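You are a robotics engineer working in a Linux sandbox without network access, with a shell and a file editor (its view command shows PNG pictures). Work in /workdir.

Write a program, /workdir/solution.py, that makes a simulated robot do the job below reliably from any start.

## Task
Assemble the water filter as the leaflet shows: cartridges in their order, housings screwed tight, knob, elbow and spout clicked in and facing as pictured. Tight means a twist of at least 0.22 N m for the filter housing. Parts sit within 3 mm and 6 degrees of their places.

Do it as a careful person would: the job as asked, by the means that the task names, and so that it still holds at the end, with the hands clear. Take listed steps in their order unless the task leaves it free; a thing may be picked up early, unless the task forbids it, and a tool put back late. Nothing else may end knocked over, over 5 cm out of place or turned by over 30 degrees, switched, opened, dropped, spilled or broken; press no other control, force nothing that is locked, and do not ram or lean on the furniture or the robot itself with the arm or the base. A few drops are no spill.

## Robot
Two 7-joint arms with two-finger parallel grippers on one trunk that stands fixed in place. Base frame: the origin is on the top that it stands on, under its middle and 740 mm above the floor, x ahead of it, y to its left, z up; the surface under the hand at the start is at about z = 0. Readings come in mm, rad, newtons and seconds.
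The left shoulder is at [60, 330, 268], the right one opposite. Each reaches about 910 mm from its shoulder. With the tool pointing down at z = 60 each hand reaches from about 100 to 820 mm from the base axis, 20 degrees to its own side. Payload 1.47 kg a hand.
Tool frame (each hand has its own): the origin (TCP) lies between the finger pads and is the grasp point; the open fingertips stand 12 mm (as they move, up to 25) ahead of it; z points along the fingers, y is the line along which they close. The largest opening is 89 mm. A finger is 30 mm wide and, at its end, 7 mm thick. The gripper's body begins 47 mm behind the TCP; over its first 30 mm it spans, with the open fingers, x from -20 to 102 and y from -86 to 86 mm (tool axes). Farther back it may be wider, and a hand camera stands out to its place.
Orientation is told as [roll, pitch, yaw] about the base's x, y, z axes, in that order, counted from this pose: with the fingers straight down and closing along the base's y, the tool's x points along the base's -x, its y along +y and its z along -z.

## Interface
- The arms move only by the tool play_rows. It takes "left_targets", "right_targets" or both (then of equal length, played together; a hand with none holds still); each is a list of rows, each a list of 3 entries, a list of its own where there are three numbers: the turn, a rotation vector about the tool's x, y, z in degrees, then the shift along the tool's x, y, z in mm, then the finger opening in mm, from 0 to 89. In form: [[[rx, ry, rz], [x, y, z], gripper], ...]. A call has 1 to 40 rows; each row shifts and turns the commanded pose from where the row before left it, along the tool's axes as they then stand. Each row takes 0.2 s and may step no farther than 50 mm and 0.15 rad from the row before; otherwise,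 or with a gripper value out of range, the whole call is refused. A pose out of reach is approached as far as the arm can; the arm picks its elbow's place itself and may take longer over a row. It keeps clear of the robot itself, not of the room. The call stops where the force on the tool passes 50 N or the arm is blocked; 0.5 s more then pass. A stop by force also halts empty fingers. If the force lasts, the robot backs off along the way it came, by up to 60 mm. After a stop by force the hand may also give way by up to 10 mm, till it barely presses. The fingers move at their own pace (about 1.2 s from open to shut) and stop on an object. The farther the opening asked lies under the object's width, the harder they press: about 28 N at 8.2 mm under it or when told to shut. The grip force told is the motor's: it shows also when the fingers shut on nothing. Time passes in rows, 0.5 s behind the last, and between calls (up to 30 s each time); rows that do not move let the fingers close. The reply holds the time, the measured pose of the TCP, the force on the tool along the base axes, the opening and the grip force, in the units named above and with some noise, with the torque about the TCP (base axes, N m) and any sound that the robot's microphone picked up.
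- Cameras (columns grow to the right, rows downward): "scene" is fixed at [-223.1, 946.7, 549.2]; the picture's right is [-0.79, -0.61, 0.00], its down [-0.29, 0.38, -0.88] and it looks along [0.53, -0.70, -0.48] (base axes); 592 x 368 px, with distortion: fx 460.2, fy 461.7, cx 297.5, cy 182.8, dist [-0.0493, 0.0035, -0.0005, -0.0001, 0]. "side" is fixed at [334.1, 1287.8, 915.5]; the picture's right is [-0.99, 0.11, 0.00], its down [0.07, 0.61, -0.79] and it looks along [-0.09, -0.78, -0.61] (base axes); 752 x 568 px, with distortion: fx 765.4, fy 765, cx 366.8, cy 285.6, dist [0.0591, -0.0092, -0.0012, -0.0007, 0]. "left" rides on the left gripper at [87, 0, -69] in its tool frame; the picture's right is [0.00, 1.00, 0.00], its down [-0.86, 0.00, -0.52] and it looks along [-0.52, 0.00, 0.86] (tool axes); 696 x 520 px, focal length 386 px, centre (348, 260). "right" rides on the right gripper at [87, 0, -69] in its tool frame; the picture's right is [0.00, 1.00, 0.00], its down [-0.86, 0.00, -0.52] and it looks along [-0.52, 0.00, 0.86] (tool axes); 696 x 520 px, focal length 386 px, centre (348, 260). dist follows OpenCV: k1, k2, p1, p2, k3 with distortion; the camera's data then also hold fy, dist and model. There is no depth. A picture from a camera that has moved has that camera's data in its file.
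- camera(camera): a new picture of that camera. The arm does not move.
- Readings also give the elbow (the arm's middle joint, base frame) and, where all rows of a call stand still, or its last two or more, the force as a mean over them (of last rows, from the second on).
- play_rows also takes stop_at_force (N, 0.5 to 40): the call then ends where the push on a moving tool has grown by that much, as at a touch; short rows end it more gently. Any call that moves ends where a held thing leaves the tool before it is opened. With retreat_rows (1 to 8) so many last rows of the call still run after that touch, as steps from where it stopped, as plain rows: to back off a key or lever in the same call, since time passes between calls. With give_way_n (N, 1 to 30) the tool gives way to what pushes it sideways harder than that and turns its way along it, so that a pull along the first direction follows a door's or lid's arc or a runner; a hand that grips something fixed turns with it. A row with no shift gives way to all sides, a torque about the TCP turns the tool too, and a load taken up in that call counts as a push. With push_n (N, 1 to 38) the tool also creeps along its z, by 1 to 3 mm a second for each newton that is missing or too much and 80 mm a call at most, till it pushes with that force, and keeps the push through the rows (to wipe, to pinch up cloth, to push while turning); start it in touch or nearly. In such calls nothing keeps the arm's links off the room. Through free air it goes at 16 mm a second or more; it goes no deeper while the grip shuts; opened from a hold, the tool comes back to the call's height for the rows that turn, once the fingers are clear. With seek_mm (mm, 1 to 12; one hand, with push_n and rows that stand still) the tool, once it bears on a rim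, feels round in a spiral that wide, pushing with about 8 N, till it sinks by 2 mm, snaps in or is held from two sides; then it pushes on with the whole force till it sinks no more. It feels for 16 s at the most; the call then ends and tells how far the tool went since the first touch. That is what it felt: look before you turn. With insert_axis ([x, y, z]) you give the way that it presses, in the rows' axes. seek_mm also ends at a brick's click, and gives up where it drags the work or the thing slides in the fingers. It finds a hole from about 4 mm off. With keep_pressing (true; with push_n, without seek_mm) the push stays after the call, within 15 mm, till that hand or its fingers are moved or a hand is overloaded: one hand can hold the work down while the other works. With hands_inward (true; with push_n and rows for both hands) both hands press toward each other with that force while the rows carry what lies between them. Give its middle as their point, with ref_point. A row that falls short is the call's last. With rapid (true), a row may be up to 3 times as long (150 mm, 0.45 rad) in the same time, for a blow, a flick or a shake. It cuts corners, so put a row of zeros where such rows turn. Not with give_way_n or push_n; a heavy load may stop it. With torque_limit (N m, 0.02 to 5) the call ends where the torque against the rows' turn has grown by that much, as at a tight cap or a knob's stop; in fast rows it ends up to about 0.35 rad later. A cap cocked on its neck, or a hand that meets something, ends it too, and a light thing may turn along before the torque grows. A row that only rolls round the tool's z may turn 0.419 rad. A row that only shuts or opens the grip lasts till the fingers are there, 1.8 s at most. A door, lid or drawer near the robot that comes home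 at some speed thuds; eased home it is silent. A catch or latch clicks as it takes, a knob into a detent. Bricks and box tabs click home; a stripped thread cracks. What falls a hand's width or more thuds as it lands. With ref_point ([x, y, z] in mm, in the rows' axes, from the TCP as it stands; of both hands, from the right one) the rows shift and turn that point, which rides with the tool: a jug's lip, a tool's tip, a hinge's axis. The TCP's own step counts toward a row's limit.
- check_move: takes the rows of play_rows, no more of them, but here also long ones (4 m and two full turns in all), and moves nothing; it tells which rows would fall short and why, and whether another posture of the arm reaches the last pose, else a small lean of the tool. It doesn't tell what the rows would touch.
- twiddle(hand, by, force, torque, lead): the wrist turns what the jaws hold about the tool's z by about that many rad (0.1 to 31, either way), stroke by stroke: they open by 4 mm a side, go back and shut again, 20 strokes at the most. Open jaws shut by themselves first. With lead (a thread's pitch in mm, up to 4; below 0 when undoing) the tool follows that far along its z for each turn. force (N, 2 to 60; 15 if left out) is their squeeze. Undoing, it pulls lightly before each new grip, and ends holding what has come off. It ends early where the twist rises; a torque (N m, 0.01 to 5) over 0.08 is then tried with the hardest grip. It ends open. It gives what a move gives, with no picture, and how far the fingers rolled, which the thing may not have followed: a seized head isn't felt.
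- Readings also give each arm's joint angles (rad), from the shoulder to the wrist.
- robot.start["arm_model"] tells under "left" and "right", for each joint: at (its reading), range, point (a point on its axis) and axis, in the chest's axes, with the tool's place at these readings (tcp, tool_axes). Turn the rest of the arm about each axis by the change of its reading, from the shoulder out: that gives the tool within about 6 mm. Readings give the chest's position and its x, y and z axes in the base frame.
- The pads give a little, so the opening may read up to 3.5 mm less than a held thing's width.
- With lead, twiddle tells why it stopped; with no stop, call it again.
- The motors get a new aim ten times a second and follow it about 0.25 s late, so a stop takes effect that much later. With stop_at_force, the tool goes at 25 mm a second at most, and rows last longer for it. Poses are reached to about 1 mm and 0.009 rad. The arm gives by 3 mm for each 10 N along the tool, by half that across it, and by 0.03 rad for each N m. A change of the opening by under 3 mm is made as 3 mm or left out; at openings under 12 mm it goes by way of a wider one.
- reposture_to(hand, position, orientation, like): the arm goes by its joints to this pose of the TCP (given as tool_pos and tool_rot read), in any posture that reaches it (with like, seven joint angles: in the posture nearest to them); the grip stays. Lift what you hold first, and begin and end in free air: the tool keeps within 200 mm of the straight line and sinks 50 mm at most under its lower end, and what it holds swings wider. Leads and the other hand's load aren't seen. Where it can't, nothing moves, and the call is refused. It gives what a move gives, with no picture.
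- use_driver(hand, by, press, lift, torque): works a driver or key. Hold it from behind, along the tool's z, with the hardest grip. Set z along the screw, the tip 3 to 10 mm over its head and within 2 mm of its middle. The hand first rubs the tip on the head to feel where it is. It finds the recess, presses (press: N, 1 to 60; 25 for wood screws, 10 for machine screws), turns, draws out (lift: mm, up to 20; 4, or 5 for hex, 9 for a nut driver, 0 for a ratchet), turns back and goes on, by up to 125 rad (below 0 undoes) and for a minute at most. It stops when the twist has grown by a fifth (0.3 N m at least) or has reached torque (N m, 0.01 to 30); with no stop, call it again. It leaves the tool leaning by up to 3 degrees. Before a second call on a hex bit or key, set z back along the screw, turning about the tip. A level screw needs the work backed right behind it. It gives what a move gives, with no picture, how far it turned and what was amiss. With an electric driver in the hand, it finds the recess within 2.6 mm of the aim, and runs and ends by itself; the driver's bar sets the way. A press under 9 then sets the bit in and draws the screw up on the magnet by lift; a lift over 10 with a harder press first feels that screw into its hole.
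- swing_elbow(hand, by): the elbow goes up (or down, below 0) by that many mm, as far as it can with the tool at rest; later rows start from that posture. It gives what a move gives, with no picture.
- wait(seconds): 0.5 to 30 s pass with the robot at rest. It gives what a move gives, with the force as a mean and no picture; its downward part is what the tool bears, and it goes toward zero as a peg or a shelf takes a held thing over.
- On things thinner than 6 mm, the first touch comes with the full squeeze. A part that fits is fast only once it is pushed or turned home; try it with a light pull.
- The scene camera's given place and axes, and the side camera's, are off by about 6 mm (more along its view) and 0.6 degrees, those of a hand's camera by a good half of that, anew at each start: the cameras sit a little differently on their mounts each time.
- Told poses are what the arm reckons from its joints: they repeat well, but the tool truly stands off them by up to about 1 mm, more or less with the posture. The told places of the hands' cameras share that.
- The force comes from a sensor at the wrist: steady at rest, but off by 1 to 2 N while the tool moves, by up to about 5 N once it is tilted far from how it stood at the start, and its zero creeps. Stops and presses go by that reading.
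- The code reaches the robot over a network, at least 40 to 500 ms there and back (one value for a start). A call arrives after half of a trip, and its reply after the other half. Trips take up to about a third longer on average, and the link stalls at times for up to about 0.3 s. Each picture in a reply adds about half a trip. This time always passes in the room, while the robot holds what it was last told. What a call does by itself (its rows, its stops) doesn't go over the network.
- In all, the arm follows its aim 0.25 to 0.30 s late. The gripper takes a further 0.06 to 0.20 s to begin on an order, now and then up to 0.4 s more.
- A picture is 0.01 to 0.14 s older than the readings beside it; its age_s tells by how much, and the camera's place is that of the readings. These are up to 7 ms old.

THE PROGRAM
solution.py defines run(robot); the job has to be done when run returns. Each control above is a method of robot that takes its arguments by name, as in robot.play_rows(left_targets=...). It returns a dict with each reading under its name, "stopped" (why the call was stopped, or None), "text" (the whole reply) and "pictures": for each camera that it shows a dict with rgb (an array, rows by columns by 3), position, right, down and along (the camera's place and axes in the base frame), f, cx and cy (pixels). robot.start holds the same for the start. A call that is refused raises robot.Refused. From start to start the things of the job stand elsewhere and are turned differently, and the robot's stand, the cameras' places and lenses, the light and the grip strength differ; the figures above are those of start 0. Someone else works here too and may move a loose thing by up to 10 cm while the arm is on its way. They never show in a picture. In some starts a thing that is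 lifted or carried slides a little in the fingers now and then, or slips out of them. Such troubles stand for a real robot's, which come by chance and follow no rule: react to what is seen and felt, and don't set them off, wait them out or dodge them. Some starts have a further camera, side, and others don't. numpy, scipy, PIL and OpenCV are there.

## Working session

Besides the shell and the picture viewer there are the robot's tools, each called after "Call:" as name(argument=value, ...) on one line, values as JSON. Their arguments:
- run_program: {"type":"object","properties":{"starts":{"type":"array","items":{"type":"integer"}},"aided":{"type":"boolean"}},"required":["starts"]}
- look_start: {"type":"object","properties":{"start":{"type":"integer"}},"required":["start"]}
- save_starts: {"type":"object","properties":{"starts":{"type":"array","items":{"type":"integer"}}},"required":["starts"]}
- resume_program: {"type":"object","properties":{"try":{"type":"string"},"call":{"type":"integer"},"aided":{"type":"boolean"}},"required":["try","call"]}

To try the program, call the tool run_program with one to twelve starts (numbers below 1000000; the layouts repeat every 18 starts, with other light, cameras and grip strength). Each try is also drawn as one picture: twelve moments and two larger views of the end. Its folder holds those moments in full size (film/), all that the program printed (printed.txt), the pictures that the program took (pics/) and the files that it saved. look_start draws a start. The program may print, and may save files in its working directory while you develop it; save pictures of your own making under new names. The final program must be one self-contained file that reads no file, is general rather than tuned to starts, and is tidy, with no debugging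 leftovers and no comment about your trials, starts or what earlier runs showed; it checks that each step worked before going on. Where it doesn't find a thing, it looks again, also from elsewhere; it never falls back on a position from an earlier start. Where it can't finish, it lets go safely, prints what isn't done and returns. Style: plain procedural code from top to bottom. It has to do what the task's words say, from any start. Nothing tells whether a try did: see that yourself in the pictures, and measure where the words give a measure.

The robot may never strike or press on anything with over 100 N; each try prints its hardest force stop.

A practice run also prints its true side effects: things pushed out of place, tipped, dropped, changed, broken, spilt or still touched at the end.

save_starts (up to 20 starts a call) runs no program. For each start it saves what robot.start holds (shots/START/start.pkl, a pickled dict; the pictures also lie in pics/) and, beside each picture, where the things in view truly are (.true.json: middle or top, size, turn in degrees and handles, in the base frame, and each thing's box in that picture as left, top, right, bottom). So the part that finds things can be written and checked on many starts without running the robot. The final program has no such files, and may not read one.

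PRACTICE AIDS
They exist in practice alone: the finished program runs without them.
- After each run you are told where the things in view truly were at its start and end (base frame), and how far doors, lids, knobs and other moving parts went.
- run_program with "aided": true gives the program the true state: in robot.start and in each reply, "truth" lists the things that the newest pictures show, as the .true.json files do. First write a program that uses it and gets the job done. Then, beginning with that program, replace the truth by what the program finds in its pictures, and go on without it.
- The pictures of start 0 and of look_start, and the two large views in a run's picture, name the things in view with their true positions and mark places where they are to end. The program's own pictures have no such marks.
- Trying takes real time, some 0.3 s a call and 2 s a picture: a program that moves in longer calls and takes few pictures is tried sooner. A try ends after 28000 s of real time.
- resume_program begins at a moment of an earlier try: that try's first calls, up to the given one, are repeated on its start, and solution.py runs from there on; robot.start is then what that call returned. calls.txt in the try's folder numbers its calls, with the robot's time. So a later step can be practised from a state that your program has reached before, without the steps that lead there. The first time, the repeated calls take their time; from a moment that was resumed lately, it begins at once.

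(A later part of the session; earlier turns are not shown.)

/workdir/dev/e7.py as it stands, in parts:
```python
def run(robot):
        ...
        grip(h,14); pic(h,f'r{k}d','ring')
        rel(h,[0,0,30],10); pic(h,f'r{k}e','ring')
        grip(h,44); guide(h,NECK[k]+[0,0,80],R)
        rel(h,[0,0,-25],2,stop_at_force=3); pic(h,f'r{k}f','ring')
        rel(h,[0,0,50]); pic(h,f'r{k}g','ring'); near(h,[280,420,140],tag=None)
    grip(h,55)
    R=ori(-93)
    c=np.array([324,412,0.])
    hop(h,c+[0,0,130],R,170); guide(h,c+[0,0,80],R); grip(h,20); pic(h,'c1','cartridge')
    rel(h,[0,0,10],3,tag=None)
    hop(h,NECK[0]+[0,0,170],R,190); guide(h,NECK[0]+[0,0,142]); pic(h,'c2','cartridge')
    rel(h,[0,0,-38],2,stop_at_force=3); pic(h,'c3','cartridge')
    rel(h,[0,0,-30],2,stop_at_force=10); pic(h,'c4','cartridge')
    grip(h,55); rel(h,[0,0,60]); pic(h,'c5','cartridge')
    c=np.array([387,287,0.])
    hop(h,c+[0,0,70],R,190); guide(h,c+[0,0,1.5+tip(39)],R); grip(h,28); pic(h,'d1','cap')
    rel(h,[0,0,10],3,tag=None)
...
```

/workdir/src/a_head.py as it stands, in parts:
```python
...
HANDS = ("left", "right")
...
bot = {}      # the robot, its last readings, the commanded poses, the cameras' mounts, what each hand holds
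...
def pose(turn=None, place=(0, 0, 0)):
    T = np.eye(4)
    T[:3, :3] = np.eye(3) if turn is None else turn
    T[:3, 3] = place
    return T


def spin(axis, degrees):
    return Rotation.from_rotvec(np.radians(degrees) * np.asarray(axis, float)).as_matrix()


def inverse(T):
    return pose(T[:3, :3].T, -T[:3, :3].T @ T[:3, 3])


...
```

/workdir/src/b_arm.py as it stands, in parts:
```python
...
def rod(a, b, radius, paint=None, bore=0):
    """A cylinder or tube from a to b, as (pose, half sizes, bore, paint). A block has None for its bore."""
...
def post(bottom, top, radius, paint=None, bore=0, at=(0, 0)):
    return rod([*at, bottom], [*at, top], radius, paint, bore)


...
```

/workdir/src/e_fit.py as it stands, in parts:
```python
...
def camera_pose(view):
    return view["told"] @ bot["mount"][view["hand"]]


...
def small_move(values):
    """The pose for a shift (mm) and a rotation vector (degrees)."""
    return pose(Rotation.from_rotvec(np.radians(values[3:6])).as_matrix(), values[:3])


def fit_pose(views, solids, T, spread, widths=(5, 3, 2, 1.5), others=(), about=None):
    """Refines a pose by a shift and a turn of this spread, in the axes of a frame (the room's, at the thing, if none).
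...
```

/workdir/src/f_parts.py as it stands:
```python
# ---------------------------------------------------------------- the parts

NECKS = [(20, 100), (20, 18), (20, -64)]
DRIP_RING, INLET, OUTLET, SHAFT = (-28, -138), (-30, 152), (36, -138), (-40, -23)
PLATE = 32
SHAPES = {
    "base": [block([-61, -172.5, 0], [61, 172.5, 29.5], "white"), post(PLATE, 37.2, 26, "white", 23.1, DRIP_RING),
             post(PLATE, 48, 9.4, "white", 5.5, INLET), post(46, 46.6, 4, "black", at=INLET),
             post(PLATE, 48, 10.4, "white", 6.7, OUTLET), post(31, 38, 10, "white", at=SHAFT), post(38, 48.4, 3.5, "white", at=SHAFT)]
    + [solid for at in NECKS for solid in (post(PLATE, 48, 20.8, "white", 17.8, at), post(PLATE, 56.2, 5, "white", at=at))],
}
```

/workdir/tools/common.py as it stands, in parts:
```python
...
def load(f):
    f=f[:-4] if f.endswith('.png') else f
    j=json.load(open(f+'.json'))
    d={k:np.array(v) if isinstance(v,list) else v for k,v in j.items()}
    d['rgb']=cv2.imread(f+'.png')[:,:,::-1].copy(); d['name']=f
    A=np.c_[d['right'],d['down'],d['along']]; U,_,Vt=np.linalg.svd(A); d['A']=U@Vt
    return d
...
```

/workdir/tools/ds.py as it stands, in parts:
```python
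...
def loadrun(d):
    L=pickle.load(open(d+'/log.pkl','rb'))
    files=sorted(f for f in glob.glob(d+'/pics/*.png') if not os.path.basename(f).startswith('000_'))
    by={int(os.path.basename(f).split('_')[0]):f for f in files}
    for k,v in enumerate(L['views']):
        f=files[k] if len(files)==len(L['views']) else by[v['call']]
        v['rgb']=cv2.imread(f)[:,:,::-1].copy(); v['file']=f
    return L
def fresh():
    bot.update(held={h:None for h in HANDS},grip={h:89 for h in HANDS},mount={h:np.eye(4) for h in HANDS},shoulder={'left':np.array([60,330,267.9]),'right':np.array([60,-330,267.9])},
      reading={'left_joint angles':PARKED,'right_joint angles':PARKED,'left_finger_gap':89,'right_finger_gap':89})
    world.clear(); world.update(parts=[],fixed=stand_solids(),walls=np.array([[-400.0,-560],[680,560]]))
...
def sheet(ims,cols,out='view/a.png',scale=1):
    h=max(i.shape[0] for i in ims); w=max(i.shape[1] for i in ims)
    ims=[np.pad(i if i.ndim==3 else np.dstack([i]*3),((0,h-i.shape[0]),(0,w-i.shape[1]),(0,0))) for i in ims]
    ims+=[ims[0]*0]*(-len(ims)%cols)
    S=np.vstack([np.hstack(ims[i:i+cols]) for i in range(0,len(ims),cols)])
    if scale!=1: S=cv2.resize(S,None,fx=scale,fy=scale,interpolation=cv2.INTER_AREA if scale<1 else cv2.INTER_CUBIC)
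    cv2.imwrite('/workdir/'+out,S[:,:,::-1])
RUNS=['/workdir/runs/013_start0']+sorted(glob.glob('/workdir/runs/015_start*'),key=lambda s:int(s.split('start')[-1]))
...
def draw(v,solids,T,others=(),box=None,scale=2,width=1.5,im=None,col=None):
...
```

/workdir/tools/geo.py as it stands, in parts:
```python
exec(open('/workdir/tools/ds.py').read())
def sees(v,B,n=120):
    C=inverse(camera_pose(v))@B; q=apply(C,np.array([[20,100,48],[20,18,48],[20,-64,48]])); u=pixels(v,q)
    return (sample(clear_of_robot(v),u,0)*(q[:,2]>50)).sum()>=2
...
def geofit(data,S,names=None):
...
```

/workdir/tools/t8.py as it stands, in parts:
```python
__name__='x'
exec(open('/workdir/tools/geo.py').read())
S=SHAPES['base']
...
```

```bash
cd /workdir; python - <<'E'
s=open('src/f_parts.py').read()
s=s.replace('''SHAPES = {
''','''SPOUT_BEND = [[0, 0, 36]] + [[32 - 32 * np.cos(a), 0, 118 + 32 * np.sin(a)] for a in np.linspace(0, np.pi, 9)] + [[64, 0, 110]]
# Each part in its own axes: z is up when it is in its place, and x is the way that it faces.
SHAPES = {
    "ring": [post(0, 4.3, 26, "red", 21.7)],
    "white cartridge": [post(0, 85, 15.6, "white", 5.5)],
    "black cartridge": [post(0, 85, 15.6, "black", 5.5)],
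    "orange cartridge": [post(0, 85, 15.6, "orange", 5.5)],
    "cap": [post(0, 9.5, 19.5, "blue", 17), post(6, 11, 18, "blue")],
    "housing": [post(0, 14, 25.5, "clear"), post(14, 69, 24, "clear"), post(69, 98, 25.5, "white"), post(98, 100, 23.5, "white")],
    "knob": [post(0, 18.5, 12.5, "black"), post(18.5, 20, 11, "black"), post(20, 20.6, 7, "blue")],
    "cup": [post(0, 20, 22, "metal", 20.3), post(0, 1.5, 20.3, "metal")],
    "elbow": [post(0, 26.5, 8.5, "green"), post(-14, 0, 4, "green"), rod([0, 0, 16], [22, 0, 16], 7.5, "green"),
              rod([22, 0, 16], [26, 0, 16], 5.5, "white")],
    "spout": [post(0, 12, 5, "metal"), post(12, 36, 10, "metal")] + [rod(a, b, 5, "metal") for a, b in zip(SPOUT_BEND, SPOUT_BEND[1:])],
''')
open('src/f_parts.py','w').write(s)
E
cat >> tools/ds.py <<'E'
KIND={'sealing ring':'ring','sediment cartridge':'white cartridge','carbon cartridge':'black cartridge','mineral cartridge':'orange cartridge','cartridge cap':'cap','filter housing':'housing','drip cup':'cup','inlet elbow':'elbow','filter spout':'spout','filter base':'base'}
def tposes(t):
    k=KIND[t['name']]; c=np.array(t['centre'],float); y=t['yaw']; z0=t['foot_top_z'][0]
    if k=='base': return [pose(spin(Z,y+90),[*c[:2],0])]
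    if k=='spout': R=spin(Z,y-90); return [pose(R,[*(c-30*R[:,0])[:2],10])]
    if k=='elbow':
        out=[]
        for s in (1,-1):
          for f in (0,180):
            x=spin(Z,y+f)@X; z=s*np.cross(Z,x); R=np.c_[x,np.cross(z,x),z]; out.append(pose(R,c+[0,0,.3]-R@[8.75,0,6.25]))
        return out
    if t['tilt']>60:
        R=spin(Z,y)@spin(Y,90); return [pose(R,[*(c-R[:,2]*t['size'][2]/2)[:2],{'housing':25.5}.get(k,15.6)])]
    return [pose(None,[*c[:2],11 if k=='ring' else 0])]
def setcal(d):
    x,B=pickle.load(open('/workdir/view/cal.pkl','rb'))[d]
    for k,h in enumerate(HANDS): bot['mount'][h]=small_move(x[6*k:6*k+6])
    return B
E
cat > tools/t9.py <<'E'
__name__='x'
exec(open('/workdir/tools/geo.py').read())
kinds=sys.argv[1].split(','); D={k:[] for k in kinds}; ims={k:[] for k in kinds}
for d in RUNS:
    L=loadrun(d); fresh(); setcal(d)
    for v in L['views']:
        k=KIND.get(v['tag'])
        if k not in kinds: continue
        ts=[t for t in v['truth'] if t['name']==v['tag']]
        if not ts: continue
        t=min(ts,key=lambda t:np.linalg.norm(np.array(t['centre'][:2])-v['tool'][:2,3]))
        if np.linalg.norm(np.array(t['centre'][:2])-v['tool'][:2,3])>10: continue
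        V=[v]+[w for w in L['views'] if w['tag'] in('survey','cal') and np.linalg.norm(w['told'][:2,3]-t['centre'][:2])<250]
        T,s=max((fit_pose(V[:1],SHAPES[k],T,[2,2,.01,.01,.01,3]) for T in tposes(t)),key=lambda r:r[1])
        D[k].append((v,inverse(camera_pose(v))@T)); ims[k].append(draw(v,SHAPES[k],T,box=400,scale={'housing':1.5,'spout':1.1}.get(k,2 if 'cartridge' in k else 3.5)))
        cv2.putText(ims[k][-1],'%.2f'%s,(5,20),0,.6,(255,255,0),2)
fresh()
for k in kinds:
    print(k); geofit(D[k],SHAPES[k])
sheet([i for k in kinds for i in ims[k][:int(sys.argv[2])]],4)
E
python tools/t9.py ring,cap,cup,elbow 4
```

```text
ring
0 at [0.02 0.01 2.15] ends [1.05 4.27] r 26.19 in 21.80 d [ 0.02  0.01 -0.03  0.19  0.1   1.05] 2020 ok 0.90
cap
0 at [-0.01  0.    4.75] ends [0.36 9.88] r 19.65 in 17.00 d [-0.01  0.    0.38  0.15  0.    0.36] 862 ok 0.89
1 at [-0.01  0.03  8.5 ] ends [ 6.   11.26] r 18.69 in 0.00 d [-0.01  0.03  0.26  0.69  0.    0.  ] 528 ok 0.69
cup
0 at [-0.12  0.05 10.  ] ends [ 1.15 19.4 ] r 22.44 in 20.15 d [-0.12  0.05 -0.6   0.44 -0.15  1.15] 1899 ok 0.74
1 at [-0.11  0.01  0.75] ends [0.26 1.47] r 20.51 in 0.00 d [-0.11  0.01 -0.03  0.21  0.    0.26] 363 ok 0.72
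elbow
0 at [ 0.04 -0.19 13.25] ends [-0.04 26.39] r 8.63 in 0.00 d [ 0.04 -0.19 -0.11  0.13  0.   -0.04] 777 ok 0.58
1 at [ 0.01 -0.01 -7.  ] ends [-13.6    0.09] r 4.04 in 0.00 d [ 0.01 -0.01  0.09  0.04  0.    0.4 ] 332 ok 0.62
2 at [11.    0.04 15.93] ends [ 0.   21.94] r 7.55 in 0.00 d [ 0.07  0.04 -0.06  0.05  0.    0.  ] 396 ok 0.56
3 at [24.    0.7  15.98] ends [22.1  25.91] r 5.54 in 0.00 d [ 0.02  0.7  -0.09  0.04  0.    0.1 ] 296 ok 0.78
```

View /workdir/view/a.png

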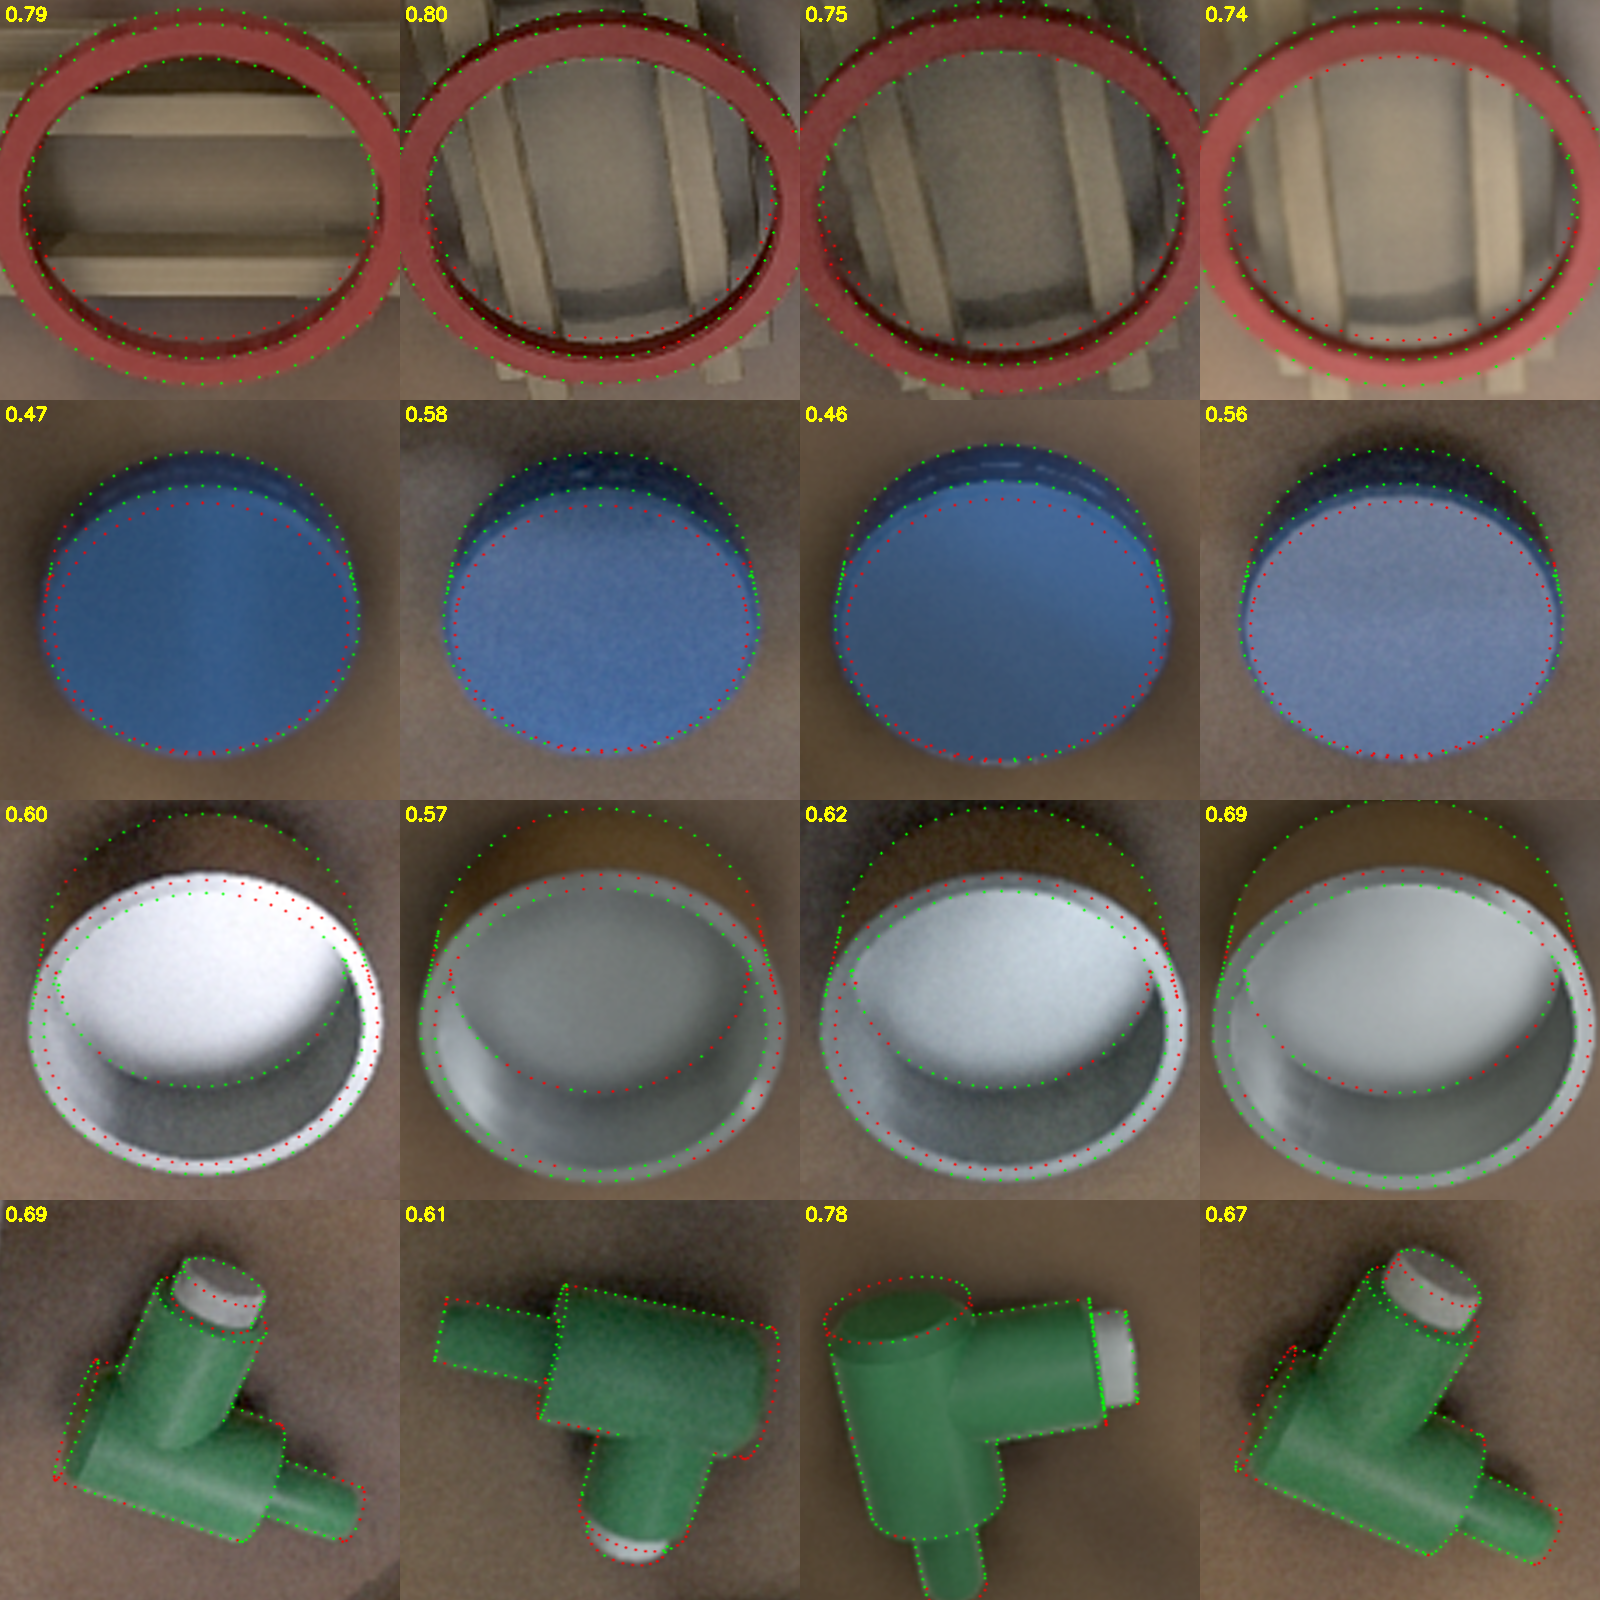

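```bash
cd /workdir; python - <<'E'
s=open('src/f_parts.py').read()
s=s.replace('post(0, 4.3, 26, "red", 21.7)','post(0.5, 4.3, 26.1, "red", 21.8)')
s=s.replace('[post(0, 9.5, 19.5, "blue", 17), post(6, 11, 18, "blue")]','[post(0, 10, 19.6, "blue"), post(-0.1, 0, 17, "blue")]')
s=s.replace('[post(0, 20, 22, "metal", 20.3), post(0, 1.5, 20.3, "metal")]','[post(0.5, 19.4, 22.3, "metal", 20), post(1, 2, 20, "metal")]')
s=s.replace('[post(0, 26.5, 8.5, "green"), post(-14, 0, 4, "green"), rod([0, 0, 16], [22, 0, 16], 7.5, "green"),\n              rod(','[post(0, 24.5, 8.5, "green"), post(24.5, 26.5, 6.5, "green"), post(-13.6, 0, 4, "green"),\n              rod([0, 0, 16], [22, 0, 16], 7.5, "green"), rod(')
open('src/f_parts.py','w').write(s)
E
sed -i 's/box=400/box=330/; s/^sheet(\(.*\),4)/sheet(\1,5)/; s/{.housing.:1.5,.spout.:1.1}.get(k,2 if .cartridge. in k else 3.5)/{"housing":1.2,"spout":1.1}.get(k,1.8 if "cartridge" in k else 3)/' tools/t9.py
python tools/t9.py "white cartridge,orange cartridge,black cartridge,housing,spout" 5
```

```text
white cartridge
0 at [ 0.02  0.11 42.5 ] ends [ 1.12 85.73] r 15.86 in 5.31 d [ 0.02  0.11  0.73  0.26 -0.19  1.12] 1528 ok 0.62
orange cartridge
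0 at [-0.06  0.   42.5 ] ends [ 1.15 85.58] r 15.87 in 5.27 d [-0.06  0.    0.58  0.27 -0.23  1.15] 1253 ok 0.88
black cartridge
0 at [ 0.04 -0.   42.5 ] ends [ 1.26 85.5 ] r 15.80 in 5.32 d [ 0.04 -0.    0.5   0.2  -0.18  1.26] 1257 ok 0.89
housing
0 at [0.01 0.02 7.  ] ends [-0.   13.95] r 25.49 in 0.00 d [ 0.01  0.02 -0.05 -0.01  0.   -0.  ] 2707 ok 0.37
1 at [ 0.18 -0.03 41.5 ] ends [14.17 68.95] r 24.24 in 0.00 d [ 0.18 -0.03 -0.05  0.24  0.    0.17] 3009 ok 0.43
2 at [-0.08  0.04 83.5 ] ends [69.01 98.  ] r 25.53 in 0.00 d [-0.08  0.04 -0.    0.03  0.    0.01] 3138 ok 0.49
3 at [ 0.16  0.18 99.  ] ends [98.08 99.95] r 23.74 in 0.00 d [ 0.16  0.18 -0.05  0.24  0.    0.08] 1329 ok 0.37
spout
0 at [0. 0. 6.] ends [ 0. 12.] r 5.00 in 0.00 d [0. 0. 0. 0. 0. 0.] 0 ok nan
1 at [-0.06  0.15 24.  ] ends [12.36 35.63] r 10.33 in 0.00 d [-0.06  0.15 -0.37  0.33  0.    0.36] 537 ok 0.62
2 at [-0.03 -0.07 77.  ] ends [ 35.72 118.06] r 4.81 in 0.00 d [-0.03 -0.07  0.06 -0.19  0.   -0.28] 746 ok 0.69
3 at [  1.19  -0.11 124.13] ends [115.76 128.34] r 4.89 in 0.00 d [-0.02 -0.11  0.12 -0.11  0.    0.02] 220 ok 0.52
4 at [  5.58  -0.11 135.66] ends [109.78 122.06] r 5.00 in 0.00 d [-0.4  -0.11 -0.07  0.    0.    0.14] 240 ok 0.44
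5 at [ 14.35   0.07 144.41] ends [85.79 98.58] r 4.95 in 0.00 d [-0.38  0.07  0.17 -0.05  0.   -0.13] 247 ok 0.43
6 at [ 25.86   0.22 148.84] ends [48.15 60.48] r 4.87 in 0.00 d [-0.06  0.22 -0.17 -0.13  0.   -0.01] 253 ok 0.32
7 at [ 38.15   0.17 148.91] ends [ 2.12 14.62] r 4.84 in 0.00 d [-0.13  0.17  0.01 -0.16  0.   -0.  ] 257 ok 0.37
8 at [ 49.52  -0.06 144.22] ends [-45.13 -32.22] r 4.83 in 0.00 d [-0.14 -0.06  0.49 -0.17  0.    0.06] 251 ok 0.32
9 at [ 58.25   0.03 135.54] ends [-86.39 -74.18] r 4.95 in 0.00 d [-0.18  0.03 -0.08 -0.05  0.    0.19] 238 ok 0.31
10 at [ 62.91   0.1  124.15] ends [-115.58 -103.14] r 4.80 in 0.00 d [-0.13  0.1   0.11 -0.2   0.    0.15] 228 ok 0.40
11 at [ 64.27   0.01 114.  ] ends [-117.93 -110.06] r 4.91 in 0.00 d [-0.27  0.01 -0.06 -0.09  0.    0.07] 194 ok 0.55<string>:42: RuntimeWarning: Mean of empty slice.
numpy/_core/_methods.py:144: RuntimeWarning: invalid value encountered in divide
  ret = ret.dtype.type(ret / rcount)
```

View /workdir/view/a.png

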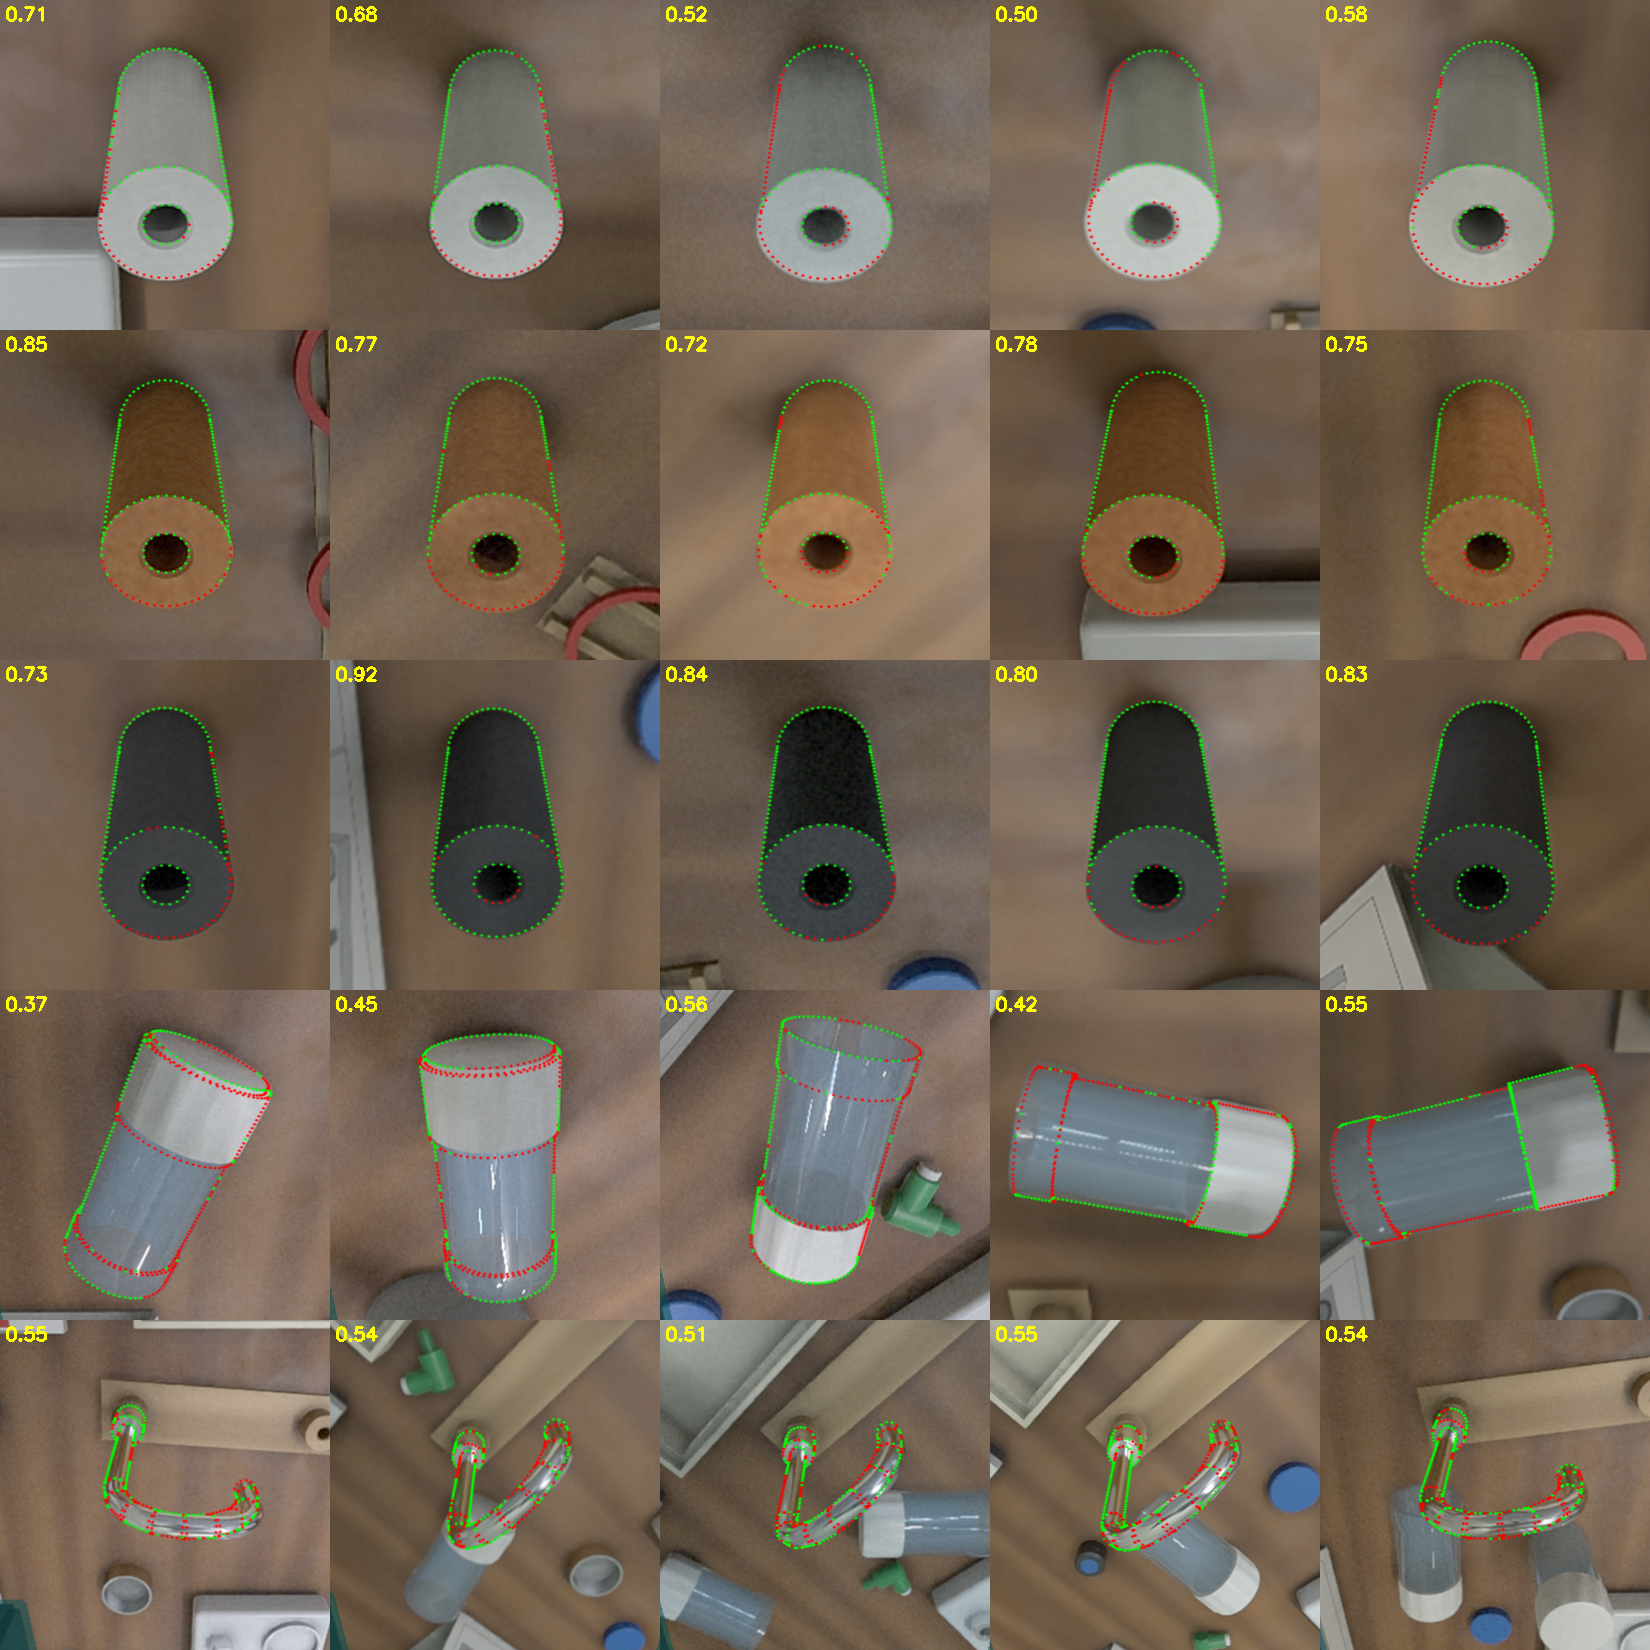

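```bash
cd /workdir; sed -i 's/post(0, 85, 15.6, \("[a-z]*"\), 5.5)/post(0.5, 85.4, 15.8, \1, 5.4)/' src/f_parts.py
sed -i 's/\[post(0, 14, 25.5, "clear").*/[post(0, 14, 25.2, "clear"), post(14, 70.5, 24.2, "clear"), post(70.5, 99, 25.6, "white")],/' src/f_parts.py
sed -i 's/\*0,2)/*0,WID)/; s/^def sees/WID=2\ndef sees/' tools/geo.py
sed -i 's/^kinds=/WID=4; kinds=/; s/\[2,2,.01,.01,.01,3\]/[2,2,.5,.5,.5,3]/; s/box=330/box=int(sys.argv[3])/; s/"housing":1.2/"housing":2.8/; s/^sheet(\(.*\),5)/sheet(\1,1700\/\/int(sys.argv[3]))/' tools/t9.py
python tools/t9.py "housing" 4 760
```

```text
housing
0 at [-0.08  0.06  7.  ] ends [ 0.05 13.98] r 25.37 in 0.00 d [-0.08  0.06 -0.02  0.17  0.    0.05] 2688 ok 0.42
1 at [-0.07  0.01 42.25] ends [13.94 70.45] r 24.33 in 0.00 d [-0.07  0.01 -0.05  0.13  0.   -0.06] 3154 ok 0.41
2 at [ 0.18  0.07 84.75] ends [70.44 99.18] r 25.67 in 0.00 d [ 0.18  0.07  0.18  0.07  0.   -0.06] 3259 ok 0.50
```

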